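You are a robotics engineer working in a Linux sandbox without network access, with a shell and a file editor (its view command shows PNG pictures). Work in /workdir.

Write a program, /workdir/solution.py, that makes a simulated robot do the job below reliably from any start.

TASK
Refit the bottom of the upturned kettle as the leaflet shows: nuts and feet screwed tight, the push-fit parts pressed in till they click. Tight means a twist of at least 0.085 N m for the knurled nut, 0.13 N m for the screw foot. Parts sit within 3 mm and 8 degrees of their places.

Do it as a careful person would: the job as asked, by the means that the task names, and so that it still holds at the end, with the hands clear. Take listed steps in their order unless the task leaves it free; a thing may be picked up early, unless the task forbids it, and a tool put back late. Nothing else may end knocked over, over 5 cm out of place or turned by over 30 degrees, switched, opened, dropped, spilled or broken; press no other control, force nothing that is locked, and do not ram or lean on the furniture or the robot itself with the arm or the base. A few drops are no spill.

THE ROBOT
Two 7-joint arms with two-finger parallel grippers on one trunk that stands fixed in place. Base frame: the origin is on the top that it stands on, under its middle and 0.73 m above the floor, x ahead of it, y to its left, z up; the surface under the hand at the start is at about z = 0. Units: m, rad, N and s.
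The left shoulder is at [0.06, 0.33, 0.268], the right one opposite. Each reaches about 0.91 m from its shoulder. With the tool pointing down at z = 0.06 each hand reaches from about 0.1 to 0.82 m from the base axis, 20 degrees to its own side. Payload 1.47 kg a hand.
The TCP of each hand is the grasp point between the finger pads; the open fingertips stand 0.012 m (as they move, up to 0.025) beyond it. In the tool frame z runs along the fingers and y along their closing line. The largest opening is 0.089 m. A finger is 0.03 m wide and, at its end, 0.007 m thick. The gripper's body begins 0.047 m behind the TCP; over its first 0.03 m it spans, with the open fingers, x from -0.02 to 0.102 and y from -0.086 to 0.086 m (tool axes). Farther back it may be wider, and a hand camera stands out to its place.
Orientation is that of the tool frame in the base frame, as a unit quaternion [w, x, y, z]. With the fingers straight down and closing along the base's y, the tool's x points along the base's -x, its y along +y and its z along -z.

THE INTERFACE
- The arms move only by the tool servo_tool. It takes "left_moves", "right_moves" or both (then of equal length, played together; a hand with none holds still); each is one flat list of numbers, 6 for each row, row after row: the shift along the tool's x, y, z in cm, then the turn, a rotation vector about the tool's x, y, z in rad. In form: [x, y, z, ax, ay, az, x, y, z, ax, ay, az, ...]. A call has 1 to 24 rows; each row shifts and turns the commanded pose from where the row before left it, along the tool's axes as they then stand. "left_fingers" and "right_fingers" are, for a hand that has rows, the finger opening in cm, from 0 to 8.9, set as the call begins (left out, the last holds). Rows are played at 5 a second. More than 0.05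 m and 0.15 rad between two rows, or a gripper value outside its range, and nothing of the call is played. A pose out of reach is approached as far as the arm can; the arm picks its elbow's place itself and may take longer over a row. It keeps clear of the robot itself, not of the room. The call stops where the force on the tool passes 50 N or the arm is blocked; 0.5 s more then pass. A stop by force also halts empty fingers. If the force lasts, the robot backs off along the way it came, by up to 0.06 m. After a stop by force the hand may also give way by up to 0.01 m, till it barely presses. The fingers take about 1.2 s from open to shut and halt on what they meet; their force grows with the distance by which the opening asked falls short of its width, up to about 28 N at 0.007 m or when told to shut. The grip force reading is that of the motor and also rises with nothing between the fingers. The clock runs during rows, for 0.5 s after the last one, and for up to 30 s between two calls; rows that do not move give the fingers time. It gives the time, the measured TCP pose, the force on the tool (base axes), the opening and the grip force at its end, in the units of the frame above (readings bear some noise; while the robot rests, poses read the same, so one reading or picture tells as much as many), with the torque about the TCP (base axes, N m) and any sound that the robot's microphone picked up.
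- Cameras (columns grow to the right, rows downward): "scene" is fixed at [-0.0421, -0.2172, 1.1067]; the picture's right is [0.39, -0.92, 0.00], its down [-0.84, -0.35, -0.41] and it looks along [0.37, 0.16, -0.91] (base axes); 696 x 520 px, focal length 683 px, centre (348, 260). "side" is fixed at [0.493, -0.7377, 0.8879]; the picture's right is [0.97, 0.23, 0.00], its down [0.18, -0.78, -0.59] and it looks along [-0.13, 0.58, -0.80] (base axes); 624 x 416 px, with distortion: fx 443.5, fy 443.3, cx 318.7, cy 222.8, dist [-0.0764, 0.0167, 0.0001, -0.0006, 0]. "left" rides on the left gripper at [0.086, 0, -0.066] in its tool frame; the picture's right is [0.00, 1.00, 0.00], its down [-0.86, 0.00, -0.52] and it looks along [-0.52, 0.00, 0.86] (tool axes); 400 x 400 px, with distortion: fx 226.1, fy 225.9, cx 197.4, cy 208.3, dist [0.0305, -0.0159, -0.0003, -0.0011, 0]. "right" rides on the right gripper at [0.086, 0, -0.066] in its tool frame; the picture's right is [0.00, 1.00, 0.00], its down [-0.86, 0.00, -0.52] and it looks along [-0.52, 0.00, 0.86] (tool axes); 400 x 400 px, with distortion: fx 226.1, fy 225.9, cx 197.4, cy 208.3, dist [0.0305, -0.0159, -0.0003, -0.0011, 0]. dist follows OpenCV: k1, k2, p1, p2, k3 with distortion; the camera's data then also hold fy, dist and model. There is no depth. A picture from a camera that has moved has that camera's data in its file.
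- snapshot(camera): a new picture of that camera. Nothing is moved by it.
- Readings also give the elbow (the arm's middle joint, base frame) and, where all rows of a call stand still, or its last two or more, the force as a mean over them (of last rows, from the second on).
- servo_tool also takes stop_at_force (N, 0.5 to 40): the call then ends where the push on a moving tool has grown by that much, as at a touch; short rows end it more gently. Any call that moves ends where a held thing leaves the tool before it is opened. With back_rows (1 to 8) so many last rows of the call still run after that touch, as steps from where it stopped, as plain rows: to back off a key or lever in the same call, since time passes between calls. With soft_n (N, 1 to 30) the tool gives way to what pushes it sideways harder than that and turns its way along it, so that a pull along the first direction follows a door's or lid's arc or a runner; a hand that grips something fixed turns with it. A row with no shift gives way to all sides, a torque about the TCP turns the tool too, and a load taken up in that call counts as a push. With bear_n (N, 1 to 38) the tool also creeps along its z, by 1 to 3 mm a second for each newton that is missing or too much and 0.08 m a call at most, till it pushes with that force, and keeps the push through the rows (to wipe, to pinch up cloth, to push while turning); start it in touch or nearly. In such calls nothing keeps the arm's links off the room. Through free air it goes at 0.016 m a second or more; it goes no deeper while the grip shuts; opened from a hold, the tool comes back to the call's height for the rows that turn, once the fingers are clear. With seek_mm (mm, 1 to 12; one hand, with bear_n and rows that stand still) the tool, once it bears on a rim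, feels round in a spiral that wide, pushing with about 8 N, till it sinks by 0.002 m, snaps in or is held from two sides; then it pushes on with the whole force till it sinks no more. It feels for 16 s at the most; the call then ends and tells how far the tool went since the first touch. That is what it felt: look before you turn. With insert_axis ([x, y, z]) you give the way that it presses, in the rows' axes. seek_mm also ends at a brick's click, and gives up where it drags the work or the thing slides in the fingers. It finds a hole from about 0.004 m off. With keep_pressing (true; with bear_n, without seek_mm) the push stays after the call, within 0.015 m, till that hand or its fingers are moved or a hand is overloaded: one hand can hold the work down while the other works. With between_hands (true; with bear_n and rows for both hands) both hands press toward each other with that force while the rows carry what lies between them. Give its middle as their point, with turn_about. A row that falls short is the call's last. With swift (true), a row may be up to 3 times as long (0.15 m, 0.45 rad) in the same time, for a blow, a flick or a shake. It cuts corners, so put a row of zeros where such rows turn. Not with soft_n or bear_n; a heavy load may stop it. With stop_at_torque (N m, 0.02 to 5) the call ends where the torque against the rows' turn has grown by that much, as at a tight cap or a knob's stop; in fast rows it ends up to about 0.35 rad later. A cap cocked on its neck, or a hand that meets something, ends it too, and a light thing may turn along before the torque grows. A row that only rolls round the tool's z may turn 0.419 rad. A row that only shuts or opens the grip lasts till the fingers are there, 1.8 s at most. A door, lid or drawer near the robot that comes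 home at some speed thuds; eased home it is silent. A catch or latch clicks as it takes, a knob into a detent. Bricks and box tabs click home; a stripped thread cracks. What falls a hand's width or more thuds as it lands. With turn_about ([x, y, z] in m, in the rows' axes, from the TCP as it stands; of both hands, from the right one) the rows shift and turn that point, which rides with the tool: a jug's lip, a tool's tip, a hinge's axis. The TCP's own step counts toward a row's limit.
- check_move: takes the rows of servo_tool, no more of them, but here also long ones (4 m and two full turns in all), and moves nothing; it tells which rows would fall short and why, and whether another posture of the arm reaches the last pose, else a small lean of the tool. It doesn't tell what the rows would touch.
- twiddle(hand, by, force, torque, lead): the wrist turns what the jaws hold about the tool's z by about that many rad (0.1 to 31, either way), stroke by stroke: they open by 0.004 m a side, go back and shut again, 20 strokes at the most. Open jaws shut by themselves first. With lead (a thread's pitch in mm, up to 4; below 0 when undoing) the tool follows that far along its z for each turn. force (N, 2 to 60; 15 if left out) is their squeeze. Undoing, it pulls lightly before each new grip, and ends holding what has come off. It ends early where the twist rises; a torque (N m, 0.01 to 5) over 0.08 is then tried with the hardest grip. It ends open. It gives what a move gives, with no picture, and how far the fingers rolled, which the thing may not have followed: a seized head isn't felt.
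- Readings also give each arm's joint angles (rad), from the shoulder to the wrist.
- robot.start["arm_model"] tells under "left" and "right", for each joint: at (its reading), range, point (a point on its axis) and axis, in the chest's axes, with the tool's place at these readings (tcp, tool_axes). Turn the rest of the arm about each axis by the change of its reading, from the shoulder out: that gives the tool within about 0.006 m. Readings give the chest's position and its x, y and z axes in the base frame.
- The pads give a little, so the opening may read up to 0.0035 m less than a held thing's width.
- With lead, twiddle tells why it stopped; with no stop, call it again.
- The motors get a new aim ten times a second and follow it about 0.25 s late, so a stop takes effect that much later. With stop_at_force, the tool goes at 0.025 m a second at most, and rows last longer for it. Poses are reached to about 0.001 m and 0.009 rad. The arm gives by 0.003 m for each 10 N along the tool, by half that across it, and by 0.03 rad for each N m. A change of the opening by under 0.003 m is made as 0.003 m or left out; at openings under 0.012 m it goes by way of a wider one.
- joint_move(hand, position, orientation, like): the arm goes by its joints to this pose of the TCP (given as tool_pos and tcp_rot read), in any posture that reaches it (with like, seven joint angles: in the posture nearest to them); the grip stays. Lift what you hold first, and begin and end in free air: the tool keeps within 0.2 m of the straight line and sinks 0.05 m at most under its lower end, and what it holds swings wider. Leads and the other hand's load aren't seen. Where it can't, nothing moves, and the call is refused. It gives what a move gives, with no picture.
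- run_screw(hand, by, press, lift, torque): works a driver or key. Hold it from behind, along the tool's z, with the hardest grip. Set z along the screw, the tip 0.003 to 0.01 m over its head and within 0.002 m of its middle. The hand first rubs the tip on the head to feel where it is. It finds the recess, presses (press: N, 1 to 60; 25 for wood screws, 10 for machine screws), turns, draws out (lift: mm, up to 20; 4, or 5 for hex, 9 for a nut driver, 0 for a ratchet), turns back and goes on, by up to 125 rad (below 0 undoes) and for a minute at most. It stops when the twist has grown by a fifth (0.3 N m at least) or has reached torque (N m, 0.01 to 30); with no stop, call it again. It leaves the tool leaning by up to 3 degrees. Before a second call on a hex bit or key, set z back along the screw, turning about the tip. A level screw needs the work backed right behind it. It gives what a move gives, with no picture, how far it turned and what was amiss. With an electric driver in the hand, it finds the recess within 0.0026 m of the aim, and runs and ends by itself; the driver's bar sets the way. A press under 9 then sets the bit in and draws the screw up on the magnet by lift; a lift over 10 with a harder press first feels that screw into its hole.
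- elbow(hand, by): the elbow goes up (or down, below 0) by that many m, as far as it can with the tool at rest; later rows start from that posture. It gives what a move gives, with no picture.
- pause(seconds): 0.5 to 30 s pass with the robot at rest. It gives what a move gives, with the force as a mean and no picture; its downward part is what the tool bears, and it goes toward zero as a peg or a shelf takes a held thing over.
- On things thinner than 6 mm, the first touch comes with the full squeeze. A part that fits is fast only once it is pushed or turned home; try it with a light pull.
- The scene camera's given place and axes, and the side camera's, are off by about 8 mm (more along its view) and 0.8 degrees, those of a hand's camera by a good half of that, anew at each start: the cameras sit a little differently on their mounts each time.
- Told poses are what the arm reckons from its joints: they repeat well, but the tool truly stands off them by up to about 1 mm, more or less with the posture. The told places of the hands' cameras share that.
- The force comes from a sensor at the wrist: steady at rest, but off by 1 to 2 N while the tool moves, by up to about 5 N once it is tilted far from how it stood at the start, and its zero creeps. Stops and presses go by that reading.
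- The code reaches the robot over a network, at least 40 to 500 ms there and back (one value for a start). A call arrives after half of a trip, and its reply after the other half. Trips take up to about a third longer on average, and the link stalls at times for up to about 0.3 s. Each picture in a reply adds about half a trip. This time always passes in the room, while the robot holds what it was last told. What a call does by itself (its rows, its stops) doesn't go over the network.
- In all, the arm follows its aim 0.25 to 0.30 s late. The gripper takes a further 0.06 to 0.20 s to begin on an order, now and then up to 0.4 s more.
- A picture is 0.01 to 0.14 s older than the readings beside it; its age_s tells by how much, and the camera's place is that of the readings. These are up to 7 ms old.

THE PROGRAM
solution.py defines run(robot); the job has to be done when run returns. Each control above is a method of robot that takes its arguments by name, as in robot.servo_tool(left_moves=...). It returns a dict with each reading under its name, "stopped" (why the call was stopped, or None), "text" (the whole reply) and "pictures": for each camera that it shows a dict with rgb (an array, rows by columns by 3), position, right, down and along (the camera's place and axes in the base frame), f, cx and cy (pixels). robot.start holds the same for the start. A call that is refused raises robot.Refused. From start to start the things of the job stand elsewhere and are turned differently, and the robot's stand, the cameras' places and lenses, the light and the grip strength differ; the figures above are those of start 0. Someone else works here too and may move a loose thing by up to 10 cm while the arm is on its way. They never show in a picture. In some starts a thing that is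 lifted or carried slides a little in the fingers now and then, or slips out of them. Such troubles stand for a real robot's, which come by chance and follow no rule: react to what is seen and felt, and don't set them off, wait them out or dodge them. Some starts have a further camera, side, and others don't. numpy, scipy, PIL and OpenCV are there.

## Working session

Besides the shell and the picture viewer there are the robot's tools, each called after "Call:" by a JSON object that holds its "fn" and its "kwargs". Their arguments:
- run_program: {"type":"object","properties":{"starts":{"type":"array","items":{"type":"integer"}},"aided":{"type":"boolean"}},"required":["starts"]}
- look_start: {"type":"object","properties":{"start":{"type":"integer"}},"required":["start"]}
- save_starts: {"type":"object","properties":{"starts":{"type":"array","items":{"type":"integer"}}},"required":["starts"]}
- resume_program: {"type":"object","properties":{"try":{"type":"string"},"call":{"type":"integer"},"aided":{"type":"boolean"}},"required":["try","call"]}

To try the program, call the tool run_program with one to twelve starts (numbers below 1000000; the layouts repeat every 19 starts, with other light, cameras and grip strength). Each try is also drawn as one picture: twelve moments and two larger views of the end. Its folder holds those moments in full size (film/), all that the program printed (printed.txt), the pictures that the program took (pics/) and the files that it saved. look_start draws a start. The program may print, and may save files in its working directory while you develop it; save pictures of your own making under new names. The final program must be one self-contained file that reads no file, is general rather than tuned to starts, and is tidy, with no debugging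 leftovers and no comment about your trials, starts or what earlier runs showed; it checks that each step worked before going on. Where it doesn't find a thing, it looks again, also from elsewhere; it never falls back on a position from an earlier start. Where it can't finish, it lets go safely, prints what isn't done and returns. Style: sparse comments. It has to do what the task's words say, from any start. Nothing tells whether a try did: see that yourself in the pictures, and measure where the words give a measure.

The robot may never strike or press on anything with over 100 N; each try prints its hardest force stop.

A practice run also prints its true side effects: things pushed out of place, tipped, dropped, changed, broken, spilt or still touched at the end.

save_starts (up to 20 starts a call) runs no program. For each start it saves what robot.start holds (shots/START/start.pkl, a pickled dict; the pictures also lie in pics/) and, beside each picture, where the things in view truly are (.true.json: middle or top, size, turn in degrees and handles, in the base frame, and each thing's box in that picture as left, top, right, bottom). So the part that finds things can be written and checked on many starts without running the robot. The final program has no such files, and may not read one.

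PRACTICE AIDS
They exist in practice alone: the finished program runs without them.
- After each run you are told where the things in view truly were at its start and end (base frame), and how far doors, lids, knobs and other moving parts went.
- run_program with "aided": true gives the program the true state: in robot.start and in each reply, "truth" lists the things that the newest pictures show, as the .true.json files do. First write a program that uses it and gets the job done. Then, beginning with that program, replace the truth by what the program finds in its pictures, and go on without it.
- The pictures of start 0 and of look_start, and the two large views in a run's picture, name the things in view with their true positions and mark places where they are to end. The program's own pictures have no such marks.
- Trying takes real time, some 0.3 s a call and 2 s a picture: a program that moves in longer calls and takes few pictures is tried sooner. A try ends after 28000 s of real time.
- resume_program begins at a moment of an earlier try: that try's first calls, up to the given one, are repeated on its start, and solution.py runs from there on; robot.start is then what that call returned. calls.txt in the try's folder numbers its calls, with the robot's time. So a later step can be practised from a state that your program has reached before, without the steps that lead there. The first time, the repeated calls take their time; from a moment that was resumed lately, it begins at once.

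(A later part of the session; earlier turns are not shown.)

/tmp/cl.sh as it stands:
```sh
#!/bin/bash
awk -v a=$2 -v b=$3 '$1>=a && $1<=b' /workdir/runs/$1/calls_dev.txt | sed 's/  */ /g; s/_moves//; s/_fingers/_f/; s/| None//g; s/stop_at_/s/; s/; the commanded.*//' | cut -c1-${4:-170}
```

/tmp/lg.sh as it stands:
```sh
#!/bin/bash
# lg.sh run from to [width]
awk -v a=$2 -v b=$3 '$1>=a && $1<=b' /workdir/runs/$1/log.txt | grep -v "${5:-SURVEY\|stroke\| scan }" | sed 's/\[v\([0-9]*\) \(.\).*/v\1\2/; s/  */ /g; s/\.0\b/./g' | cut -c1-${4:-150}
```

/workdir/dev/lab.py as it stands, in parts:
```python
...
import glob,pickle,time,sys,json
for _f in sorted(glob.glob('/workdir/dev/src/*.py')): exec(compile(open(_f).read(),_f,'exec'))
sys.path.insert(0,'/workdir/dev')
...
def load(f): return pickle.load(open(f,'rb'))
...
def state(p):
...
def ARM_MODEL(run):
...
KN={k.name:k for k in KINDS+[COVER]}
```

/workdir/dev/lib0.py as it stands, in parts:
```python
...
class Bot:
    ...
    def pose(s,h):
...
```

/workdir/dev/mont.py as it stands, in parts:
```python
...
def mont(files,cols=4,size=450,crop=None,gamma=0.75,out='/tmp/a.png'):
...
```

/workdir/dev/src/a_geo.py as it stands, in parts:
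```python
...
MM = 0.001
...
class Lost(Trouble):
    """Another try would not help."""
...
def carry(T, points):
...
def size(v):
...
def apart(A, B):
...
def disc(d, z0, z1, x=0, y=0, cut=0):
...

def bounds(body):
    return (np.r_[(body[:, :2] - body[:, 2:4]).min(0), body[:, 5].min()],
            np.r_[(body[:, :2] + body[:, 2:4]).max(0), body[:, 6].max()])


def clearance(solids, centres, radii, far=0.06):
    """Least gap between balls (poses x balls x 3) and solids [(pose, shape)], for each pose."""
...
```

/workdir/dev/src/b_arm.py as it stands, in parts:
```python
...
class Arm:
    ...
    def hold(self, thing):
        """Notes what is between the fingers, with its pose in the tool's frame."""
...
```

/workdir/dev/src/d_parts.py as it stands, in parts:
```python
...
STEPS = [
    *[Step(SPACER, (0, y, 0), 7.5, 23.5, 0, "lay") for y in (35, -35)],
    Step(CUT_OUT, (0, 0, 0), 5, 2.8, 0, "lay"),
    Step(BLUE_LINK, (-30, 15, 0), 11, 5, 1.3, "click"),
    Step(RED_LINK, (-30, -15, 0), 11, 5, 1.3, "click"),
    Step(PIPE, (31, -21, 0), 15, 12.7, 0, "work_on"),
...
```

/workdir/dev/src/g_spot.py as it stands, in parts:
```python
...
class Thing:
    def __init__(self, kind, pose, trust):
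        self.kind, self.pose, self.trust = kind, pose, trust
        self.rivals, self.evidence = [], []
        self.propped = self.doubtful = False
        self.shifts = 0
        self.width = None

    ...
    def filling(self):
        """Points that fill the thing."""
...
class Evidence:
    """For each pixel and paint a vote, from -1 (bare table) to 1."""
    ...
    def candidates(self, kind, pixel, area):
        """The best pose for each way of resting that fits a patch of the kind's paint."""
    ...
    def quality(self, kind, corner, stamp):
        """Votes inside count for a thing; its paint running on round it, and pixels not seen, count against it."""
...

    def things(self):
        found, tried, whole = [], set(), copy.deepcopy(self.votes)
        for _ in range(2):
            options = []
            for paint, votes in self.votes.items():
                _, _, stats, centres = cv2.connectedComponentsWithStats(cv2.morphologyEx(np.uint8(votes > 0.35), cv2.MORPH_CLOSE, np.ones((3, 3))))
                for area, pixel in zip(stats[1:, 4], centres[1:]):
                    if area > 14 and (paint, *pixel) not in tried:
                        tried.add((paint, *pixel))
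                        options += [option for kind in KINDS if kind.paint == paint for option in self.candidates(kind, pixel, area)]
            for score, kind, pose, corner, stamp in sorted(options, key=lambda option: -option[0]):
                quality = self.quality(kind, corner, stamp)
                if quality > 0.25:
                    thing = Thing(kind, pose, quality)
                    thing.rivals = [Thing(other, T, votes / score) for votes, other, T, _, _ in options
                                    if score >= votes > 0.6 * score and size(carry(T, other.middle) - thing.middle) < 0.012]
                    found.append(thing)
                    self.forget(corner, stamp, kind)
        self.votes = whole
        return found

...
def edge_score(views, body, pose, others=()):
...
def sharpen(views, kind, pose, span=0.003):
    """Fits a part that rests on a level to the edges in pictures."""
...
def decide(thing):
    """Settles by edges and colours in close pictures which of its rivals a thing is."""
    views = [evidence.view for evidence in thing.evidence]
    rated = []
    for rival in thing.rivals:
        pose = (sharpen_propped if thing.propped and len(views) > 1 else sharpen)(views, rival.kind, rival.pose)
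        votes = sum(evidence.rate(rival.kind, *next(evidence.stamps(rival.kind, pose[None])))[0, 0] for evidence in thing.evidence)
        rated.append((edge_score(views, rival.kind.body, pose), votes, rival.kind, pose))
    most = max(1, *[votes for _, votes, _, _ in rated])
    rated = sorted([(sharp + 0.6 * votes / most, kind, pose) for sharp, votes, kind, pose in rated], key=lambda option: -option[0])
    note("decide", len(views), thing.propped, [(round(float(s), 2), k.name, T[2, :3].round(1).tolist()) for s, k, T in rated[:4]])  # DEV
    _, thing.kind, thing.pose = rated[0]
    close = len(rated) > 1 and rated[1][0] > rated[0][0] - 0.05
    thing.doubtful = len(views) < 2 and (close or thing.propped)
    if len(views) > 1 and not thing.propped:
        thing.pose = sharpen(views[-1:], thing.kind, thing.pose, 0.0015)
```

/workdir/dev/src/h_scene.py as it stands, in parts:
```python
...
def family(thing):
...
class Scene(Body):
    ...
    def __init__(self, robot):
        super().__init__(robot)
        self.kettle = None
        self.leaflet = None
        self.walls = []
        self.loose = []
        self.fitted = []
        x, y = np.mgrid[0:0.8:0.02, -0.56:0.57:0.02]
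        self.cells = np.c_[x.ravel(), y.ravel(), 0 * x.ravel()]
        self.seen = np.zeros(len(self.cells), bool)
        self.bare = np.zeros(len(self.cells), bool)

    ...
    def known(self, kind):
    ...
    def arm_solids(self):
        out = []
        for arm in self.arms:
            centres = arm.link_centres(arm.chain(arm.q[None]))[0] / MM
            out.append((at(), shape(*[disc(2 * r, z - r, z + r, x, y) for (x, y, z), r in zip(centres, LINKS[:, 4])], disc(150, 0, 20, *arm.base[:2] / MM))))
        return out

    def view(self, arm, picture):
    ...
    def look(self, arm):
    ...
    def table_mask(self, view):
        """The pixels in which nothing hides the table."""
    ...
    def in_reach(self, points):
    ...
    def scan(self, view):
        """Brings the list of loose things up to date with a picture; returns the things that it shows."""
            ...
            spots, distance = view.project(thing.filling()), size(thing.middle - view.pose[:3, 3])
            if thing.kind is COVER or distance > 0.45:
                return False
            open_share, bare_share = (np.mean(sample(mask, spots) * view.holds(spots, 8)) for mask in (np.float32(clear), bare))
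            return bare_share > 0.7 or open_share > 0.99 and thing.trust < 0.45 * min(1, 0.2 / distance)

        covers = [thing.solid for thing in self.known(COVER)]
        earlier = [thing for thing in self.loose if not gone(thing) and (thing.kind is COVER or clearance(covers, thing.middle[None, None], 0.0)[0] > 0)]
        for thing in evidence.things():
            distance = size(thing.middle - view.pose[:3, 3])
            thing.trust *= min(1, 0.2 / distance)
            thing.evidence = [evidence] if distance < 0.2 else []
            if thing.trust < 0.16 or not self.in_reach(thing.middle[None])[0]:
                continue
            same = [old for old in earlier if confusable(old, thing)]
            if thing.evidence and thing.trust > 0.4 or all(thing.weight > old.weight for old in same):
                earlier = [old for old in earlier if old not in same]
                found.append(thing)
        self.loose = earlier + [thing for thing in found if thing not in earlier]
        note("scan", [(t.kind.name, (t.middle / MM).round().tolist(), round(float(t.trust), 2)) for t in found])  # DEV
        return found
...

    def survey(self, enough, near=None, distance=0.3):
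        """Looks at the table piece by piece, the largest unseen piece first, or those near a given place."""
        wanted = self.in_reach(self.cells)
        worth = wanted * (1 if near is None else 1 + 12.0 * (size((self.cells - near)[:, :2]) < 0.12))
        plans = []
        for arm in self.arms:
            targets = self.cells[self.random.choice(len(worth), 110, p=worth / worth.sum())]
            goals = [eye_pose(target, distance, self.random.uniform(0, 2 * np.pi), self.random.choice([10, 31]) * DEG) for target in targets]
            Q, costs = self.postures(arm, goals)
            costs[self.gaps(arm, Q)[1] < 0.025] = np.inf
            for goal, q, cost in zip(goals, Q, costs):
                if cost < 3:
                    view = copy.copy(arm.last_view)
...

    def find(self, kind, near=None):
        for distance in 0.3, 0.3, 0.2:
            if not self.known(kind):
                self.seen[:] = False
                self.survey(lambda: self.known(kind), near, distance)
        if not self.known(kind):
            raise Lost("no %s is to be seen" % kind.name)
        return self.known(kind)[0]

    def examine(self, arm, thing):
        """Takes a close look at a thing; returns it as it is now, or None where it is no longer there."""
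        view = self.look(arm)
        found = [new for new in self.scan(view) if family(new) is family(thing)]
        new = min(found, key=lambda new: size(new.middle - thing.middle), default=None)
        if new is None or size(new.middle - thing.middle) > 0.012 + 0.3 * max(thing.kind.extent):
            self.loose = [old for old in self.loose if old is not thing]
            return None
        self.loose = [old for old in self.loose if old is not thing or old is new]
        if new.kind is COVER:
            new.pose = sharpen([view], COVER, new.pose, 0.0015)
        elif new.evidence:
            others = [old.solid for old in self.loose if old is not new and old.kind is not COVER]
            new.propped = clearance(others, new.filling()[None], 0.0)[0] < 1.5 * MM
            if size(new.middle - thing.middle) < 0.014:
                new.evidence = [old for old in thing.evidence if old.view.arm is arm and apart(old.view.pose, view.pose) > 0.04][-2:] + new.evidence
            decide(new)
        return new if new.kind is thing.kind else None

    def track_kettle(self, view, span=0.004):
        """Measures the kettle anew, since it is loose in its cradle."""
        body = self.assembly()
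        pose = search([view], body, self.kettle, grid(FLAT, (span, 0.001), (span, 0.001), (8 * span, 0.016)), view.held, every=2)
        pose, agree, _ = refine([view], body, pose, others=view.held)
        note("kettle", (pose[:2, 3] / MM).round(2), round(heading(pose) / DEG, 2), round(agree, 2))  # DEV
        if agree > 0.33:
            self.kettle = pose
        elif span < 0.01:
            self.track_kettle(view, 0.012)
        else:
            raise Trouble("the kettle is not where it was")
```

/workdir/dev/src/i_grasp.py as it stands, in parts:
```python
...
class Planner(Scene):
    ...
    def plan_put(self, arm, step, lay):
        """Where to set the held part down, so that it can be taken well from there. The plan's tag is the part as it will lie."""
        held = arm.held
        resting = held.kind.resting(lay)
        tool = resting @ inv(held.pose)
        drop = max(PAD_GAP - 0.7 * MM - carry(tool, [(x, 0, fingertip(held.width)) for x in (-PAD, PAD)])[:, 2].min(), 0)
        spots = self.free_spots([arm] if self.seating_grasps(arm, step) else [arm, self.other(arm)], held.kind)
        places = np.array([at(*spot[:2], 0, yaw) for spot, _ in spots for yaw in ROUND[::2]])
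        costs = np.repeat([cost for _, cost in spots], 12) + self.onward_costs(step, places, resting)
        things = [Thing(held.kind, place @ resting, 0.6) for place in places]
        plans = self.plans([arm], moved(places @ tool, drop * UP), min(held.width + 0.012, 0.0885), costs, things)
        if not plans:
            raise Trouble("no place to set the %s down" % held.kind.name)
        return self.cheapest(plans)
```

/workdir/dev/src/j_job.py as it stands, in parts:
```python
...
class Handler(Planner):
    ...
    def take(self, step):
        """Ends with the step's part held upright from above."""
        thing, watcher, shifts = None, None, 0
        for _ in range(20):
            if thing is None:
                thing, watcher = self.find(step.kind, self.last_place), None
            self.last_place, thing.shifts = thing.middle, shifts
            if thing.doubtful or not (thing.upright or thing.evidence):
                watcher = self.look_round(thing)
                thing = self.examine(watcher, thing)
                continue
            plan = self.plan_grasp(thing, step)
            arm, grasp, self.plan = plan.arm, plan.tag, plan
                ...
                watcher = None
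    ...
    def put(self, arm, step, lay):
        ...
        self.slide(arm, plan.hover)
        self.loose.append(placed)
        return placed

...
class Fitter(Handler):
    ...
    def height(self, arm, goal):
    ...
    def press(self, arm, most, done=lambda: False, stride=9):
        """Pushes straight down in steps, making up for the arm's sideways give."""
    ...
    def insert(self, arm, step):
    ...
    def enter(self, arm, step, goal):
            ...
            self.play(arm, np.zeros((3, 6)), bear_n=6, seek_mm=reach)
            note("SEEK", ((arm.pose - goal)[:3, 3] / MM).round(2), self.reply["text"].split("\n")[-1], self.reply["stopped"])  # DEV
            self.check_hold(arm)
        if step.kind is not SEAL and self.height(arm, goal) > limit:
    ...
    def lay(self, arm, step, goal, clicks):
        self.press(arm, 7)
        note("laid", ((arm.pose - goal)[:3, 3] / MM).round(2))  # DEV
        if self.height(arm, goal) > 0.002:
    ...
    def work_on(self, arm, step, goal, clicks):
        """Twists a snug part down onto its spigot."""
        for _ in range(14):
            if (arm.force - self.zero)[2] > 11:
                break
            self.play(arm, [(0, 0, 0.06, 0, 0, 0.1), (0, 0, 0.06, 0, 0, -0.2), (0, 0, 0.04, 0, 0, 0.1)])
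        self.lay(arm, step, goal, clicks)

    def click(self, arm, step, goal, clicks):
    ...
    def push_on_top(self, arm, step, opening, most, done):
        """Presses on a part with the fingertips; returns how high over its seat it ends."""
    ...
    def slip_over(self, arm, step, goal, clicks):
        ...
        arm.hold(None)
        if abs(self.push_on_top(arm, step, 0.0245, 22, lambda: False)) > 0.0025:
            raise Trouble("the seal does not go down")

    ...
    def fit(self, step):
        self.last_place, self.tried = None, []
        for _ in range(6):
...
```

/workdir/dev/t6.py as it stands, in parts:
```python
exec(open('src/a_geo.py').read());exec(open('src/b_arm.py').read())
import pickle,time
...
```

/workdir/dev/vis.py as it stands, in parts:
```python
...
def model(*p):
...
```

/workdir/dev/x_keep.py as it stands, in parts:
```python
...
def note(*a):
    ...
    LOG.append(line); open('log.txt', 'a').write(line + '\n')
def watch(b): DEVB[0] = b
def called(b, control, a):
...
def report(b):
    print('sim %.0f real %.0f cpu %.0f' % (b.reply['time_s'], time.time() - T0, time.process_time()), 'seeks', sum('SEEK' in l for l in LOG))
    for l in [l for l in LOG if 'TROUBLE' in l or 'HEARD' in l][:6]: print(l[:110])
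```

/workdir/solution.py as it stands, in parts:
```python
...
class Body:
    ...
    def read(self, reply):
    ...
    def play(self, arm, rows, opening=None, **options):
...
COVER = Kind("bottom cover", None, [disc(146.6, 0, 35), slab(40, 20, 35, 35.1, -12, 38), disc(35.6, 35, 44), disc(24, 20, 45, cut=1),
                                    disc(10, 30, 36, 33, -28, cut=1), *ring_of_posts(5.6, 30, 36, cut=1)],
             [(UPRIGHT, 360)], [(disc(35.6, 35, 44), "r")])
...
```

```bash
cd /workdir; /tmp/lg.sh 033_start6 540 900 130; /tmp/cl.sh 033_start6 580 606
```

```text
 543.5 317 over [-0.1 -0.53 9.4 ]
 545.5 318 down [-0.1 -0.03 0.7 ] limit 3.1
 552.2 324 clicked 1 [-0.5 0.17 -0.7 ] [-3.7 4.1 27. ]
 561. 332 v060l
 561. 332 kettle [454.8 -68.1] -90.12 0.66
 561. 332 STEP steam pipe
 561. 332 plan steam pipe left cost 0.96 0.43 lean 0 final [447.6 219.7 14. ] [0. 0. 1.]
 568.8 337 v061l
 568.8 337 decide 1 False [(1.34, 'steam pipe', [0., 0., 1.]), (0.96, 'steam pipe', [0., 1., 0.])]
 568.8 337 plan steam pipe left cost 0.85 0.43 lean 0 final [448.4 220.8 14. ] [0. 0. 1.]
 576.2 340 pick width 11.9 of 12. off [0.05 0.28 0.98]
 577.6 342 v062l
 584.8 347 v063l
 584.8 347 kettle [454.46 -68.21] -90.14 0.66
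 588.2 350 v064l
 588.2 350 kettle [454.38 -68.64] -90.2 0.62
 588.2 350 in hand [0.12 0.37 0. ] [-0. -2. 0.] 0.62
 595.5 355 over [-0.32 0.38 17.3 ]
 597.7 356 down [ 0.28 -0.22 5.8 ] limit 10.7
 605.2 361 laid [-0.02 -0.92 5.5 ]
 605.2 361 TROUBLE the steam pipe stays too high
 617.4 369 v065l
 617.4 369 put [ 220. -100. 14.] drop 0. lean 0 -0.07
 626.2 374 STEP steam pipe
 626.2 374 plan steam pipe left cost 0.84 0.43 lean 0 final [ 220. -100. 14.] [0. 0. 1.]
 628.9 377 v066l
 628.9 377 decide 1 False [(1.12, 'steam pipe', [0., 0., 1.]), (0.68, 'steam pipe', [0., 1., 0.])]
 628.9 377 plan steam pipe left cost 0.84 0.43 lean 0 final [ 220.1 -100.4 14. ] [0. 0. 1.]
 636.5 381 pick width 11.3 of 12. off [-0.08 -0.11 -1.22]
 637.8 383 v067l
 644.8 388 v068l
 644.8 388 kettle [453.82 -69.42] -89.61 0.71
 648.4 391 v069l
 648.4 391 kettle [453.61 -69.18] -89.66 0.61
 648.4 391 in hand [-0.34 -0.75 0. ] [ 0. -0.8 0. ] 0.54
 655.7 396 over [ 0.48 0.48 16.9 ]
 657.9 397 down [ 0.58 -0.62 5. ] limit 10.7
 665.6 402 laid [ 0.58 -0.92 5. ]
 665.6 402 TROUBLE the steam pipe stays too high
 676.9 410 v070l
 676.9 410 put [220. -20. 14.] drop 0. lean 0 0.05
 685.7 415 STEP steam pipe
 685.7 415 plan steam pipe left cost 0.87 0.43 lean 0 final [220. -20. 14.] [0. 0. 1.]
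 688.5 418 v071l
 688.5 418 decide 1 False [(1.18, 'steam pipe', [0., 0., 1.]), (0.74, 'steam pipe', [0., 1., 0.])]
 688.5 418 plan steam pipe left cost 0.87 0.43 lean 0 final [220. -20.5 14. ] [0. 0. 1.]
 696.1 422 pick width 11.3 of 12. off [-0.1 0.34 -0.12]
 697.4 424 v072l
 704.3 429 v073l
 704.3 429 kettle [453.19 -70.1 ] -89.18 0.68
 707.7 432 v074l
 707.7 432 kettle [453.22 -70.01] -89.29 0.66
 707.7 432 in hand [ 0.4 -0.12 0. ] [-0. -2. 0.] 0.72
 712.5 435 over [-0.08 -0.04 16.6 ]
 714.6 436 down [ 0.52 -0.24 5.9 ] limit 10.7
 728.3 445 laid [ 1.52 -1.04 -0.1 ]
 735. 451 v075l
 735. 451 kettle [453.87 -70.91] -89.09 0.66
 735. 451 STEP pilot light
 742.7 456 v076l
 742.7 456 decide 1 False [(1.08, 'pilot light', [0., 1., 0.])]
 742.7 456 plan pilot light left cost 3.89 3.03 lean 54 [0. 0. 1.] [212.1 57.7 6. ] [0. 1. 0.]
 752.1 461 v077l
 752.1 461 decide 2 False [(1.08, 'pilot light', [0., 1., 0.]), (0.55, 'pilot light', [0., 0., 1.])]
 752.1 461 plan pilot light left cost 3.65 3.03 lean 54 [0. 0. 1.] [213.2 58. 6. ] [0. 1. 0.]
 759.1 464 pick width 11.6 of 12. off [-0.34 0.28 0.01]
 760.5 466 v078l
 771.1 471 v079l
 771.1 471 put [220. 20. 11.2] drop 0. lean 36 0.06
 782.3 478 plan pilot light left cost 1.13 0.59 lean 0 final [220. 20. 11.2] [0. 0. 1.]
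 786.8 482 v080l
 786.8 482 decide 1 False [(1.23, 'pilot light', [0., 0., 1.]), (0.82, 'pilot light', [0., 1., 0.])]
 786.8 482 plan pilot light left cost 1. 0.59 lean 0 final [220. 19.9 11.3] [0. 0. 1.]
 796.5 488 pick width 11.9 of 12. off [-0.58 -0.6 -0.72]
 797.9 490 v081l
 805.2 495 v082l
 805.2 495 kettle [453.74 -70.91] -89.24 0.68
 808.8 498 v083l
 808.8 498 kettle [453.64 -71.08] -89.02 0.66
 808.8 498 in hand [0.08 0.47 0. ] [-0. -3.9 -0. ] 0.69
 813.5 501 over [-0.1 0.03 10.5 ]
 815.2 502 down [0.4 0.23 5.4 ] limit 3.6
 832.7 503 SEEK [0.6 0.23 2.7 ] chest axes: [[1., 0., 0.0001], [0., 1., 0.], [-0.0001, 0., 1.]] None
 836. 506 clicked 1 [ 0.4 0.43 -1. ] [-2.4 0.1 15.1]
 844.3 513 v084l
 844.3 513 kettle [453.8 -70.43] -89.28 0.66
 844.3 513 STEP kettle control
 844.3 513 plan kettle control left cost 0.97 0.43 lean 0 final [528. 249.2 15.1] [0. 0. 1.]
 851.8 518 v085l
 851.8 518 decide 2 False [(1.18, 'kettle control', [0., 0., 1.]), (0.53, 'kettle control', [0., 0., -1.])]
 851.8 518 plan kettle control left cost 0.83 0.43 lean 0 final [527.9 249.1 15.1] [0. 0. 1.]
 860.3 522 pick width 0. of 21.8 off [-0.29 0.27 -0.17]
 864.9 526 v086l
 864.9 526 TROUBLE the fingers did not close on the kettle control
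 864.9 526 STEP kettle control
 864.9 526 plan kettle control left cost 0.85 0.43 lean 0 final [499.5 180.8 15.1] [0. 0. 1.]
 869.4 529 v087l
 869.4 529 decide 2 False [(1.24, 'kettle control', [0., 0., 1.]), (0.38, 'kettle control', [0., 0., -1.])]
 869.4 529 plan kettle control left cost 0.83 0.43 lean 0 final [500.8 179.9 15.1] [0. 0. 1.]
 880.1 535 pick width 22. of 21.8 off [ 0.51 -0.58 -0.57]
 881.5 537 v088l
 889. 542 v089l
 889. 542 kettle [453.98 -70.36] -89.23 0.67
 893.2 545 v090l
 893.2 545 kettle [453.77 -70.19] -89.22 0.68
 893.2 545 in hand [-0.36 -0.57 0. ] [-0. -0.3 -0.2] 0.58
 896.8 547 over [ 0.07 0.14 13.7 ]
 899.1 548 down [ 0.57 -0.56 0.1 ] limit 4.8
 581.6 344 joint l p [506.9 277.8 294.2] w 11.9 g 27.0 F [0. 1. 0.] M [-0.14 0.01 0. ] {}  
 583.4 345 joint l p [ 433.1 -100.1 253.2] w 11.3 g 27.3 F [0. 0.9 0.3] M [-0.13 0. 0. ] {}  
 584.8 346 pause l p [433.9 -98.7 253.8] w 11.3 g 27.6 F [-0.2 0.9 -0.2] M [-0.13 -0.01 0. ] {'seconds': 0.5}  
 586.8 348 servo l p [ 433.5 -100. 218.1] w 11.3 g 27.9 F [-0.3 0.9 -0.2] M [-0.14 -0.04 0. ] {'left': 2}  
 588.2 349 pause l p [433.6 -99.8 218.2] w 11.3 g 27.6 F [-0.1 1. -0.1] M [-0.14 0. 0. ] {'seconds': 0.5}  
 590.2 351 servo l p [433.3 -98.8 210.5] w 11.3 g 28.3 F [ 0.2 0.8 -0.1] M [-0.11 0.04 0. ] {'left': 2}  
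 591.5 352 servo l p [ 433.6 -100. 210. ] w 11.3 g 28.2 F [ 0. 0.7 -0.2] M [-0.09 0.01 0. ] {'left': 2}  
 592.8 353 servo l p [ 433.5 -100.2 209.8] w 11.3 g 28.5 F [0.1 0.7 0.2] M [-0.1 0.01 0. ] {'left': 2}  
 594.1 354 servo l p [433. -99.1 210.8] w 11.3 g 28.0 F [-0.4 0.8 -0.1] M [-0.11 -0.05 0. ] {'left': 2}  
 595.5 355 pause l p [433. -99.2 210.9] w 11.3 g 28.4 F [-0.5 0.7 -0.1] M [-0.11 -0.06 0. ] {'seconds': 0.5}  
 597.7 356 servo l p [433.6 -99.8 199.4] w 11.3 g 27.3 F [0.4 0.8 1.4] M [-0.14 -0.02 0.01] {'sforce': 4, 'left': 7} | stopped in row 7 (left hand): the force on the tool
 599.2 357 servo l p [433.4 -99.8 199.3] w 11.3 g 27.4 F [1.8 1.5 2.5] M [-0.11 -0.06 0.03] {'left': 3}  
 600.7 358 servo l p [433.5 -99.9 199.2] w 11.3 g 27.9 F [-0.5 3.3 5.5] M [-0.13 -0.08 0.03] {'left': 3}  
 602.2 359 servo l p [433.4 -99.6 199.1] w 11.3 g 28.0 F [0.9 3.1 8.1] M [-0.09 0.02 0.03] {'left': 3}  
 603.7 360 servo l p [ 433.1 -100.4 199.2] w 11.3 g 28.2 F [-0.5 3.1 9.2] M [-0.08 -0.02 0.04] {'left': 3}  
 605.2 361 servo l p [ 433.3 -100.5 199.1] w 11.3 g 28.3 F [-1.2 3.9 12.2] M [-0.11 0.02 0.07] {'left': 3}  
```

```bash
cd /workdir; /tmp/cl.sh 033_start1 327 339; /tmp/lg.sh 033_start1 320 640 220 "stroke" | grep -v "^.*SURVEY" | awk '{ if ($3 ~ /^v/) printf "%s ", $3; else if ($0 ~ /blue/) print; }' | cut -c1-330 | head -20; cat /tmp/m1.py
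```

```text
 327.0 178 pause l p [393.6 330.5 80.9] w 25.9 g 0.0 F [-0.3 0. -0.1] M [-0.01 -0.02 -0.02] {'seconds': 0.5}  
 329.8 180 servo l p [393.7 330.9 56. ] w 25.9 g 0.1 F [-0.2 0.3 -0.1] M [-0.03 -0.02 0. ] {'left': 2}  
 331.7 181 servo l p [393.5 330.1 31.5] w 25.9 g 0.0 F [-0.2 -0.1 0.4] M [-0.01 -0.04 -0.01] {'sforce': 5, 'left': 5}  
 333.6 182 servo l p [393.6 330.2 31.6] w 14.1 g 27.5 F [-0.1 -0.2 0.4] M [ 0.03 -0.01 -0.03] {'left': 1, 'left_f': 0.0}  
 335.0 183 pause l p [393.5 330.2 31.6] w 14.1 g 27.5 F [ 0.1 -0.2 0.3] M [ 0.02 0. -0.01] {'seconds': 0.5}  
 337.3 185 servo l p [393.4 330.5 81.2] w 0.0 g 18.9 F [-0.4 0.2 -0.2] M [-0.02 -0.02 -0.01] {'left': 3} | stopped in row 3 (left hand): the held thing left the tool
 338.8 186 servo l p [393.3 330.4 81.2] w 12.0 g 0.1 F [-0.2 0. 0.1] M [-0.01 -0.01 -0.01] {'left': 1, 'left_f': 1.2}  
v033l  320.5 175 scan [('red link', [498., 327., 6.], 0.72), ('steam pipe', [451., 312., 14.], 0.74), ('blue link', [389., 334., 11.], 0.51)]
 320.5 175 decide 2 False [(1.17, 'blue link', [0., 1., 0.]), (0.97, 'blue link', [-1., 0., 0.]), (0.54, 'blue link', [0., 0., -1.]), (0.07, 'blue link', [0., 0., 1.])]
 320.5 175 plan blue link left cost 3.81 3.36 lean 30 [0. 0. 1.] [379.8 338.9 6. ] [0. 1. 0.]
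v034l  327. 179 scan [('steam pipe', [450., 311., 14.], 0.81), ('blue link', [380., 338., 6.], 0.46)]
 327. 179 decide 3 False [(1.17, 'blue link', [0., 1., 0.]), (0.92, 'blue link', [-1., 0., 0.])]
 327. 179 plan blue link left cost 3.77 3.36 lean 30 [0. 0. 1.] [379.7 338.5 6. ] [0. 1. 0.]
v035l  337.3 185 TROUBLE the blue link slipped out
 338.8 186 STEP blue link
v036r v037r v038r v039r v040r v041r v042r v043r v044r v045r v046r v047r v048r v049r v050l v051l v052l v053l v054l v055l v056l v057l v058l v059r v060r v061r v062r v063r v064r v065l v066l v067r v068r v069r v070l  629.7 317 scan [('red link', [499., 330., 12.], 0.4), ('blue link', [400., 319., 12.], 0.44), ('steam pipe', [450., 312
 629.7 317 plan blue link left cost 9.28 8.46 lean 30 [-1. 0. -0.] [399.7 319.1 11.5] [ 0. 0. -1.]
v071l  639.5 321 scan [('steam pipe', [449., 310., 14.], 0.64), ('blue link', [401., 320., 11.], 0.37), ('red link', [498., 327., 6.], 0.63)]
 639.5 321 decide 2 False [(1.18, 'blue link', [0., 0., -1.]), (0.85, 'blue link', [-1., 0., 0.]), (0.52, 'blue link', [0., 1., 0.])]
 639.5 321 plan blue link left cost 9. 8.46 lean 30 [-1. 0. -0.] [400.3 319.4 11.5] [ 0. 0. -1.]
import sys;sys.path.insert(0,'/workdir/dev')
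from lab import *
run=sys.argv[1];ns=eval(sys.argv[2])
ims=[]
for n in ns:
    p=load(f'/workdir/runs/{run}/v{n:03d}.pkl');im=np.ascontiguousarray(p['rgb'][:,:,::-1]);cv2.putText(im,str(n),(4,14),0,.5,(0,255,0),1);ims.append(im)
mont(ims,int(sys.argv[3]),int(sys.argv[4]),gamma=.8)
```

```bash
cd /workdir; python /tmp/m1.py 033_start1 "[34,35,36,37,38,50,51,52,69,70]" 5 320; cp /tmp/a.png /tmp/a1.png;  python /tmp/m1.py 033_start0 "[91,92,170,171,172]" 5 320
```

```text
(no output)
```

View /tmp/a1.png

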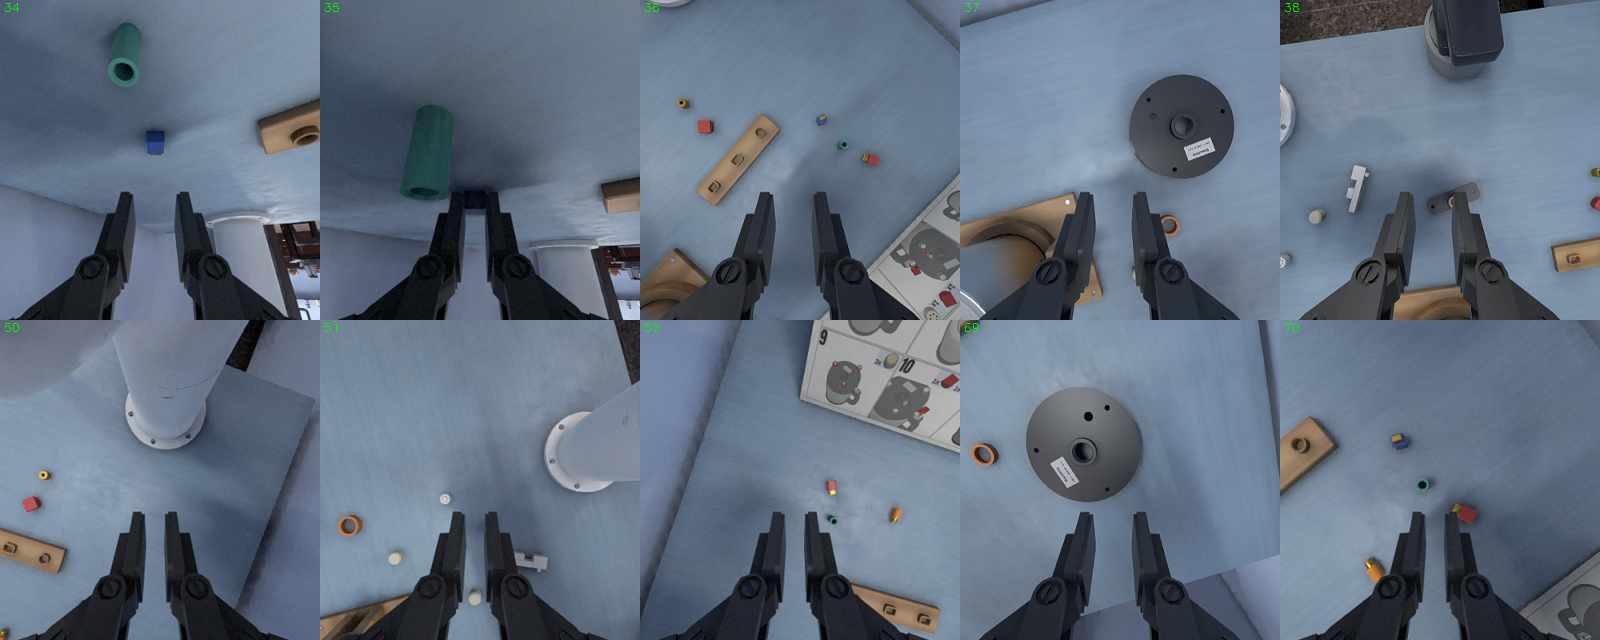

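View /tmp/a.png

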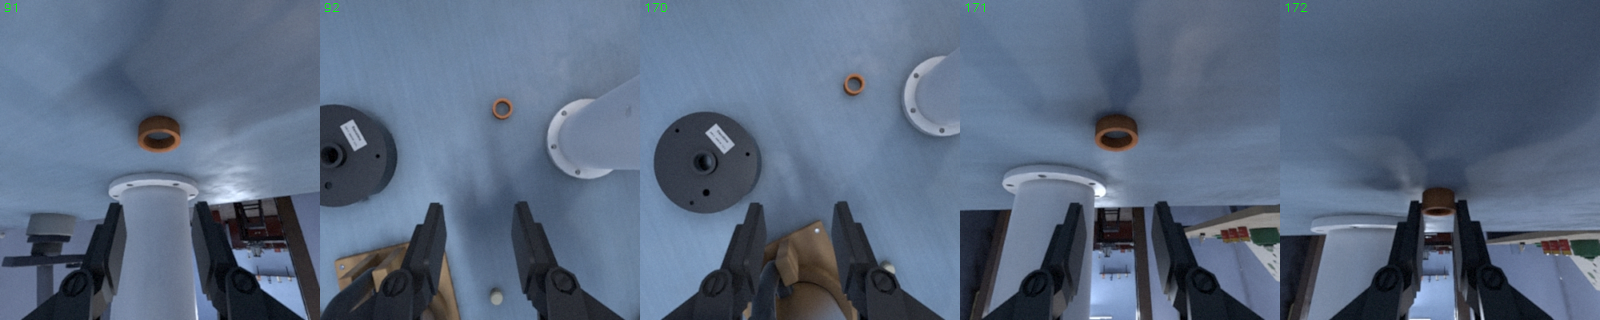

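```bash
cd /workdir; cat >> dev/lab.py <<'E'
np.set_printoptions(precision=3,suppress=True,linewidth=170)
def replay(run,n):
    """A Fitter as it stood at picture n, and that view."""
    p=load(f'/workdir/runs/{run}/v{n:03d}.pkl');sc=p['scene']
    class R: pass
    r=R();r.start=dict(p['state']);r.start['arm_model']=ARM_MODEL(run)
    f=f'/workdir/runs/{run}/model.pkl'
    if os.path.exists(f): r.start['arm_model']=load(f)
    b=Fitter(r);b.kettle,b.leaflet,b.walls,b.room,b.bare=sc['kettle'],sc['leaflet'],sc['walls'],sc['room'],sc['bare']
    b.fitted=STEPS[:sc['fitted']];b.loose=[Thing(KN[k],T,t) for k,T,t in sc['loose']]
    for a,q in zip(b.arms,sc['parking']): a.lens=sc['lens'][a.name];a.parking=q
    arm=b.arms[p['hand']=='right']
    if sc['held']: t=Thing(KN[sc['held'][0]],sc['held'][1],1);t.width=sc['held'][2];arm.hold(t)
    v=b.view(arm,p);v.truth=p['truth'];return b,v
def tdesc(t): return f"{t.kind.name} {(t.middle*1000).round()} z{t.pose[2,:3].round(0)} {t.trust:.2f}"
E
cat > /tmp/q1.py <<'E'
import sys;sys.path.insert(0,'/workdir/dev')
from lab import *
ims=[]
for run,n,kind in eval(sys.argv[1]):
    b,v=replay(run,n);clear=b.table_mask(v);ev=Evidence(v,clear);k=KN[kind]
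    print(run,n,[tdesc(t) for t in ev.things()])
    votes=ev.votes[k.paint]
    _,_,stats,centres=cv2.connectedComponentsWithStats(cv2.morphologyEx(np.uint8(votes>0.35),cv2.MORPH_CLOSE,np.ones((3,3))))
    for area,px in zip(stats[1:,4],centres[1:]):
        print(' blob',area,px.round(),[(round(s),T[2,:3].round(0),round(float(ev.quality(k,c,st)),2)) for s,_,T,c,st in ev.candidates(k,px,area)])
    ims+=[np.uint8(v.rgb[:,:,::-1]*(.5+.5*clear[...,None])),np.uint8(np.dstack([ev.filled,votes,ev.votes['brass']])*127+128)]
mont(ims,4,400,gamma=.8)
E
python /tmp/q1.py "[('033_start1',36,'blue link'),('033_start0',91,'coupler seal')]"
```

```text
033_start1 36 ['holder [346. 184.   8.] z[0. 0. 1.] 0.55', 'switch paddle [275. 186.   6.] z[0. 0. 1.] 0.84', 'red link [499. 327.   6.] z[0. 1. 0.] 0.73', 'knurled nut [225. 189.   6.] z[0. 0. 1.] 0.54', 'steam pipe [450. 312.  14.] z[0. 0. 1.] 0.53']
 blob 61 [225. 152.] [(1, array([0., 0., 1.]), 0.0), (29, array([ 0.,  0., -1.]), 0.2)]
033_start0 91 ['kettle control [-129. -442.   14.] z[-1.  0.  0.] 0.33']
 blob 911 [199. 158.] [(754, array([0., 0., 1.]), 0.04), (692, array([0., 1., 0.]), -0.09)]
```

View /tmp/a.png

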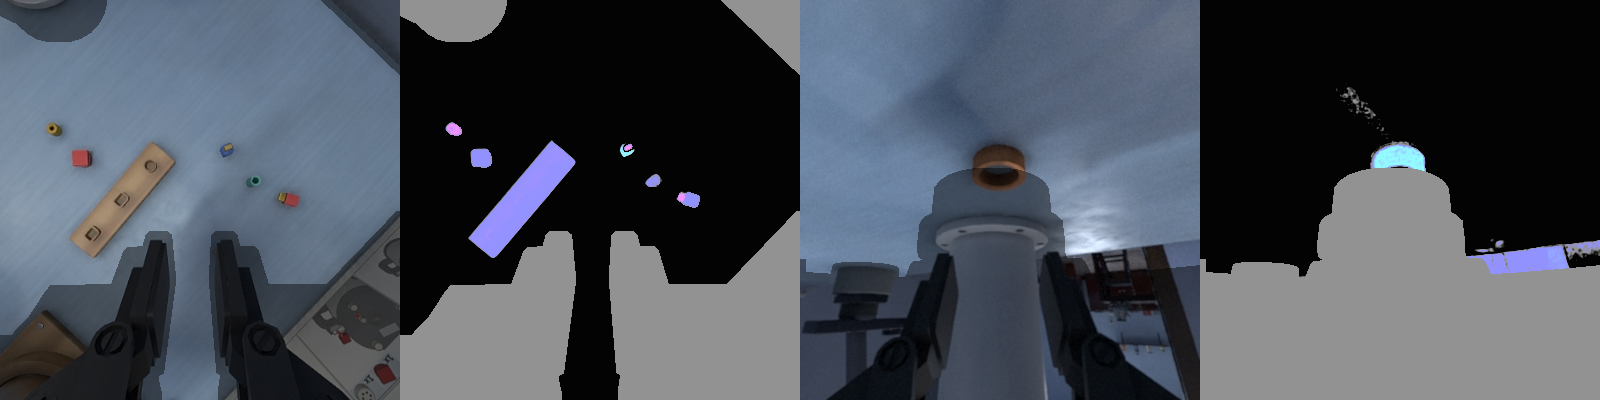

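```bash
cd /workdir; cat > /tmp/h1.py <<'E'
import sys;sys.path.insert(0,'/workdir/dev')
from lab import *
# believed vs true pose of the held part
lim=float(sys.argv[1])
for run in sorted(sum((glob.glob('/workdir/runs/'+a) for a in sys.argv[2:]),[])):
    out=[];allv=[]
    for f in sorted(glob.glob(run+'/v*.pkl')):
        p=load(f);h=p['scene']['held']
        if not h or not p['truth']: continue
        a=state(p);k=KN[h[0]];T=a.pose@h[1];m=carry(T,k.middle)
        c=[q for q in p['truth'] if q['name']==h[0]]
        if not c: continue
        q=min(c,key=lambda q:size(np.array(q['centre'])-m));d=(np.array(q['centre'])-m)@a.pose[:3,:3]*1000
        if size(d)>40: continue
        tilt=q['tilt']-np.degrees(np.arccos(T[2,2].clip(-1,1)));allv.append(np.r_[d,tilt])
        if abs(d[:2]).max()>lim or abs(d[2])>lim+1 or abs(tilt)>4: out.append(f"{f[-7:-4]} {h[0].split()[-1]} {d.round(1)} t{tilt:.0f}")
    print(run.split('/')[-1],len(allv),np.mean(allv,0).round(1),np.std(allv,0).round(1),'; '.join(out))
E
python /tmp/h1.py 1.5 '033_*'; grep -c . runs/033_start*/calls_dev.txt; grep -h "stroke" runs/033_start1/log.txt | awk 'NR>=24 && NR<=40' | cut -c1-100; /tmp/cl.sh 033_start1 1300 1318 120
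```

```text
033_start0 43 [-0.4  0.1  0.3  0.1] [0.5 0.4 0.6 0.4] 062 light [-1.8 -0.4  0.7] t1
033_start1 67 [-0.4 -0.   0.3  0.1] [0.7 0.4 0.5 0.6] 086 link [ 1.6  0.2 -0. ] t0; 087 link [ 1.6  0.5 -0.2] t-0; 125 nut [-1.6 -0.1  1.2] t-0
033_start6 65 [-0.5  0.1  0.5  0.3] [0.5 0.3 0.6 0.6] 055 link [-0.5 -0.1  2.6] t1; 098 nut [-1.6  0.7  0.3] t-0; 100 nut [-1.6  0.2  1.4] t-0; 148 paddle [-1.6  0.3 -0. ] t-0
runs/033_start0/calls_dev.txt:1181
runs/033_start1/calls_dev.txt:1280
runs/033_start6/calls_dev.txt:1278
 1460.4  786 stroke False 4.68 twist -0.01 w 13.6 [ 0.4 -0.2  0.2] False
 1469.2  791 stroke False 4.88 twist 0.01 w 14.1 [0.4 0.3 0.4] False
 1475.6  794 stroke False 5.08 twist -0.01 w 12.8 [0.6 0.1 0.1] False
 1481.7  797 stroke False 5.27 twist -0.02 w 14.1 [0.1 1.5 0.7] False
 1487.7  800 stroke False 5.47 twist -0.02 w 13.1 [0.1 0.3 0.3] False
 1492.4  802 stroke False 5.66 twist 0.02 w 14.1 [0.4 0.1 0.3] False
 1501.5  807 stroke False 5.86 twist -0.02 w 13.1 [0.7 0.1 0.1] False
 1510.5  812 stroke False 6.06 twist 0.04 w 14.1 [ 0.8 -0.1  0.1] False
 1516.0  815 stroke True 6.08 twist 0.02 w 13.1 [ 0.6 -0.6  0.1] False
 1517.3  816 stroke False 6.1 twist -0.11 w 13.1 [-1.2  0.9  0.8] True
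 1518.5  817 stroke True 6.12 twist 0.12 w 12.8 [ 0.1 -1.   0.3] False
 1519.7  818 stroke True 6.13 twist 0.18 w 13.1 [ 2.9 -1.   0.2] False
 1574.0  852 stroke False 0.2 twist 0.01 w 13.1 [-0.6  0.2  0.4] False
 1581.3  856 stroke False 0.39 twist -0.01 w 14.1 [-0.1 -0.7  0.2] False
 1590.2  861 stroke False 0.59 twist 0.0 w 12.8 [-0.5 -1.9  0.2] False
 1596.7  864 stroke False 0.79 twist 0.01 w 14.1 [-0.1 -0.7  0.1] False
 1605.3  869 stroke False 0.98 twist -0.005 w 13.1 [-0.6 -2.2  0.8] False
 1300.0 703 servo l p [490.1 -68.5 204.2] w 20.0 g 0.1 F [-0.3 0.2 0. ] M [-0.04 -0.02 0. ] {'left': 2}  
 1301.4 704 servo l p [490.9 -69.8 204.2] w 20.0 g 0.0 F [-0.5 0. -0.3] M [-0.01 -0.06 -0.01] {'left': 2}  
 1302.8 705 servo l p [489.8 -69.7 204.3] w 20.0 g 0.1 F [-0.3 0. -0.5] M [-0.02 -0.02 0. ] {'left': 2}  
 1305.1 706 servo l p [490.3 -69.6 204.4] w 13.1 g 27.7 F [ 0.9 -0.2 0.2] M [-0.04 0. -0.01] {'storque': 0.1, 'left': 5,
 1307.4 707 servo l p [490.6 -69.3 204.3] w 20.3 g 0.1 F [-0.2 0.3 0.1] M [-0.05 -0.02 0.01] {'left': 5, 'left_f': 2.0} 
 1309.9 708 servo l p [490.3 -69.4 204.2] w 14.1 g 28.1 F [0.2 1.5 0.2] M [ 0.03 -0.02 0.02] {'storque': 0.1, 'left': 5,
 1312.5 709 servo l p [490.3 -68.5 204.8] w 20.0 g 0.0 F [-0.5 0.2 -0.1] M [-0.04 -0.08 0.01] {'left': 5, 'left_f': 2.0}
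 1313.8 710 servo l p [490.7 -70.6 203.8] w 20.0 g 0.0 F [ 0. 0.2 -0.2] M [-0.05 0.01 0. ] {'left': 2}  
 1315.2 711 servo l p [489.9 -69.1 204.4] w 20.0 g 0.0 F [-0.1 0. -0.4] M [-0.01 -0.01 0. ] {'left': 2}  
 1316.6 712 servo l p [490. -69.7 203.4] w 20.0 g 0.1 F [ 0.1 -0.3 -0.4] M [0.03 0.04 0. ] {'left': 2}  
```

```bash
cd /workdir; python - <<'E'
def sub(p,*pairs):
    p='dev/src/'+p;s=open(p).read()
    for a,b in pairs:
        assert a in s,(p,a)
        s=s.replace(a,b)
    open(p,'w').write(s)
open('dev/ed.py','w').write('''def sub(p,*pairs):
    p='/workdir/dev/src/'+p;s=open(p).read()
    for a,b in pairs:
        if isinstance(a,tuple): a=s[s.index(a[0]):s.index(a[1],s.index(a[0])) if a[1] else None]
        assert s.count(a)==1,(p,s.count(a),a)
        s=s.replace(a,b)
    open(p,'w').write(s)
''')
import sys;sys.path.insert(0,'dev');from ed import sub
sub('a_geo.py',('''def bounds(body):
''','''def bounds(body):
    body = body[body[:, 7] == 0]
'''))
sub('g_spot.py',('''        self.propped = self.doubtful = False
        self.shifts = 0
''','''        self.propped = self.doubtful = self.measured = self.expected = False
        self.shifts = self.misses = 0
'''),
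('''    def things(self):
''','''    def things(self, sought=None):
        """What the picture shows; of a sought kind also what is faint and far off."""
'''),
('''                if quality > 0.25:
''','''                if quality > (0.1 if kind is sought and apart(pose, self.view.pose) > 0.21 else 0.25):
'''),
('''        rated.append((edge_score(views, rival.kind.body, pose), votes, rival.kind, pose))''','''        rated.append((edge_score(views, rival.kind.body, pose) + 0.12 * rival.expected, votes, rival.kind, pose))'''),
('''    thing.doubtful = len(views) < 2 and (close or thing.propped)
''','''    thing.doubtful = len(views) < 2 and (close or thing.propped)
    thing.expected = not thing.doubtful
'''))
sub('h_scene.py',("disc(2 * r, z - r, z + r, x, y)","disc(2 * r, max(z - r, 0), z + r, x, y)"),("disc(150, 0, 20, *arm.base","disc(140, 0, 14, *arm.base"),
('''        self.leaflet = None
''','''        self.leaflet = None
        self.sought = None
'''),
("for thing in evidence.things():","for thing in evidence.things(self.sought):"),
("if thing.trust < 0.16 or not","if thing.trust < 0.16 and thing.kind is not self.sought or not"),
('''    def survey(self, enough, near=None, distance=0.3):
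        """Looks at the table piece by piece, the largest unseen piece first, or those near a given place."""
        wanted = self.in_reach(self.cells)
        worth = wanted * (1 if near is None else 1 + 12.0 * (size((self.cells - near)[:, :2]) < 0.12))
''','''    def survey(self, enough, distance=0.3, near=None):
        """Looks at the table, or at the part of it near a given place, the largest unseen piece first."""
        self.seen[:] = False
        wanted = self.in_reach(self.cells)
        worth = wanted * (1.0 if near is None else np.interp(size((self.cells - near)[:, :2]), (0.04, 0.13, 0.17), (6, 1, 0)))
        if not worth.any():
            return
'''),
("        self.seen[:] = False\n        wanted","        wanted"),
(("    def find(self","    def track_kettle"),'''    def find(self, kind, near=None):
        for distance, place in [(0.23, near)] * (near is not None) + [(0.3, None), (0.3, None), (0.2, None)]:
            if not self.known(kind):
                self.sought, self.seen[:] = kind, False
                self.survey(lambda: self.known(kind), distance, place)
        if not self.known(kind):
            raise Lost("no %s is to be seen" % kind.name)
        return self.known(kind)[0]

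    def examine(self, arm, thing):
        """Takes a close look at a thing; returns it as it is now, or None where it is no longer there."""
        view = self.look(arm)
        found = [new for new in self.scan(view) if family(new) is family(thing)]
        new = min(found, key=lambda new: size(new.middle - thing.middle), default=None)
        if new is None or size(new.middle - thing.middle) > 0.012 + 0.3 * max(thing.kind.extent):
            if thing in self.loose and thing.misses < 2 and new is None:
                thing.misses += 1
                thing.doubtful = not thing.measured
                return thing
            self.loose = [old for old in self.loose if old is not thing]
            return None
        self.loose = [old for old in self.loose if old is not thing or old is new]
        if new.kind is COVER:
            new.pose = sharpen([view], COVER, new.pose, 0.0015)
        elif new.evidence:
            others = [old.solid for old in self.loose if old is not new and old.kind is not COVER]
            new.propped = clearance(others, new.filling()[None], 0.0)[0] < 1.5 * MM
            if size(new.middle - thing.middle) < 0.014:
                new.evidence = [old for old in thing.evidence if old.view.arm is arm and apart(old.view.pose, view.pose) > 0.04][-2:] + new.evidence
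                new.rivals += [thing] * thing.expected
            decide(new)
        new.measured = True
        return new if new.kind is thing.kind else None

'''))
sub('i_grasp.py',('''        things = [Thing(held.kind, place @ resting, 0.6) for place in places]
''','''        things = [Thing(held.kind, place @ resting, 0.6) for place in places]
'''))
sub('j_job.py',('''        self.loose.append(placed)
''','''        placed.expected = True
        self.loose.append(placed)
'''),
("if thing.doubtful or not (thing.upright or thing.evidence):","if thing.doubtful or not (thing.upright or thing.evidence or thing.expected):"),
("self.last_place, self.tried = None, []","self.last_place, self.sought, self.tried = None, None, []"),
('''        if abs(self.push_on_top(arm, step, 0.0245, 22, lambda: False)) > 0.0025:
''','''        if not -0.005 < self.push_on_top(arm, step, 0.0245, 26, lambda: False) < 0.002:
'''),
('''        for _ in range(14):
            if (arm.force - self.zero)[2] > 11:
                break
            self.play(arm, [(0, 0, 0.06, 0, 0, 0.1), (0, 0, 0.06, 0, 0, -0.2), (0, 0, 0.04, 0, 0, 0.1)])
        self.lay(arm, step, goal, clicks)
''','''        for most in 6, 9, 12, 15, 18, 22, 26, 30, 30, 30:
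            self.press(arm, most)
            note("work", most, ((arm.pose - goal)[:3, 3] / MM).round(2), (arm.force - self.zero).round(1), self.clicks - clicks)  # DEV
            if self.height(arm, goal) < 0.0015:
                break
            self.play(arm, [(0, 0, 0.02, 0, 0, 0.1), (0, 0, 0.02, 0, 0, -0.2), (0, 0, 0.02, 0, 0, 0.1)])
        self.press(arm, 30)
        self.lay(arm, step, goal, clicks)
'''),
('''note("laid", ((arm.pose - goal)[:3, 3] / MM).round(2))''','''note("laid", ((arm.pose - goal)[:3, 3] / MM).round(2), self.clicks - clicks)'''),
('''self.reply["text"].split("\\n")[-1], self.reply["stopped"])''','''str(self.reply["stopped"])[28:70])'''))
E
python - <<'E'
p='/workdir/dev/x_keep.py';s=open(p).read()
s=s.replace("def watch(b): DEVB[0] = b","def watch(b): DEVB[0] = b; pickle.dump(b.robot.start['arm_model'], open('model.pkl', 'wb'))")
s=s.replace("    for l in [l for l in LOG if 'TROUBLE' in l or 'HEARD' in l][:6]: print(l[:110])","    for l in [l for l in LOG if 'TROUBLE' in l or 'HEARD' in l][:4]: print(l[:90])")
open(p,'w').write(s)
E
dev/b.sh; python /tmp/q1.py "[('033_start1',36,'blue link'),('033_start0',91,'coupler seal')]"; timeout 300 python /tmp/p2.py 1 6; python -m pyflakes solution.py 2>/dev/null | head
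```

```text
2126 /workdir/solution.py
033_start1 36 ['holder [346. 184.   8.] z[0. 0. 1.] 0.55', 'switch paddle [275. 186.   6.] z[0. 0. 1.] 0.85', 'red link [499. 327.   6.] z[0. 1. 0.] 0.73', 'knurled nut [224. 189.   5.] z[0. 0. 1.] 0.54', 'steam pipe [450. 312.  13.] z[0. 0. 1.] 0.53']
 blob 61 [225. 152.] [(1, array([0., 0., 1.]), 0.0), (29, array([ 0.,  0., -1.]), 0.2)]
033_start0 91 ['coupler seal [ 178. -407.    5.] z[0. 0. 1.] 0.73', 'kettle control [-129. -442.   14.] z[-1.  0.  0.] 0.32']
 blob 1695 [199. 167.] [(1421, array([0., 0., 1.]), 0.73), (713, array([0., 1., 0.]), 0.21)]
== 032_start4 [405.52 -20.71 154.7 ] yaw -90.11
knurled nut       0.8s l z1 c3.5/1.4 l0 | seat c1.5 legs 0 | arc [-5. 65.]
== 032_start14 [404.98 -70.44 154.7 ] yaw -89.93
```

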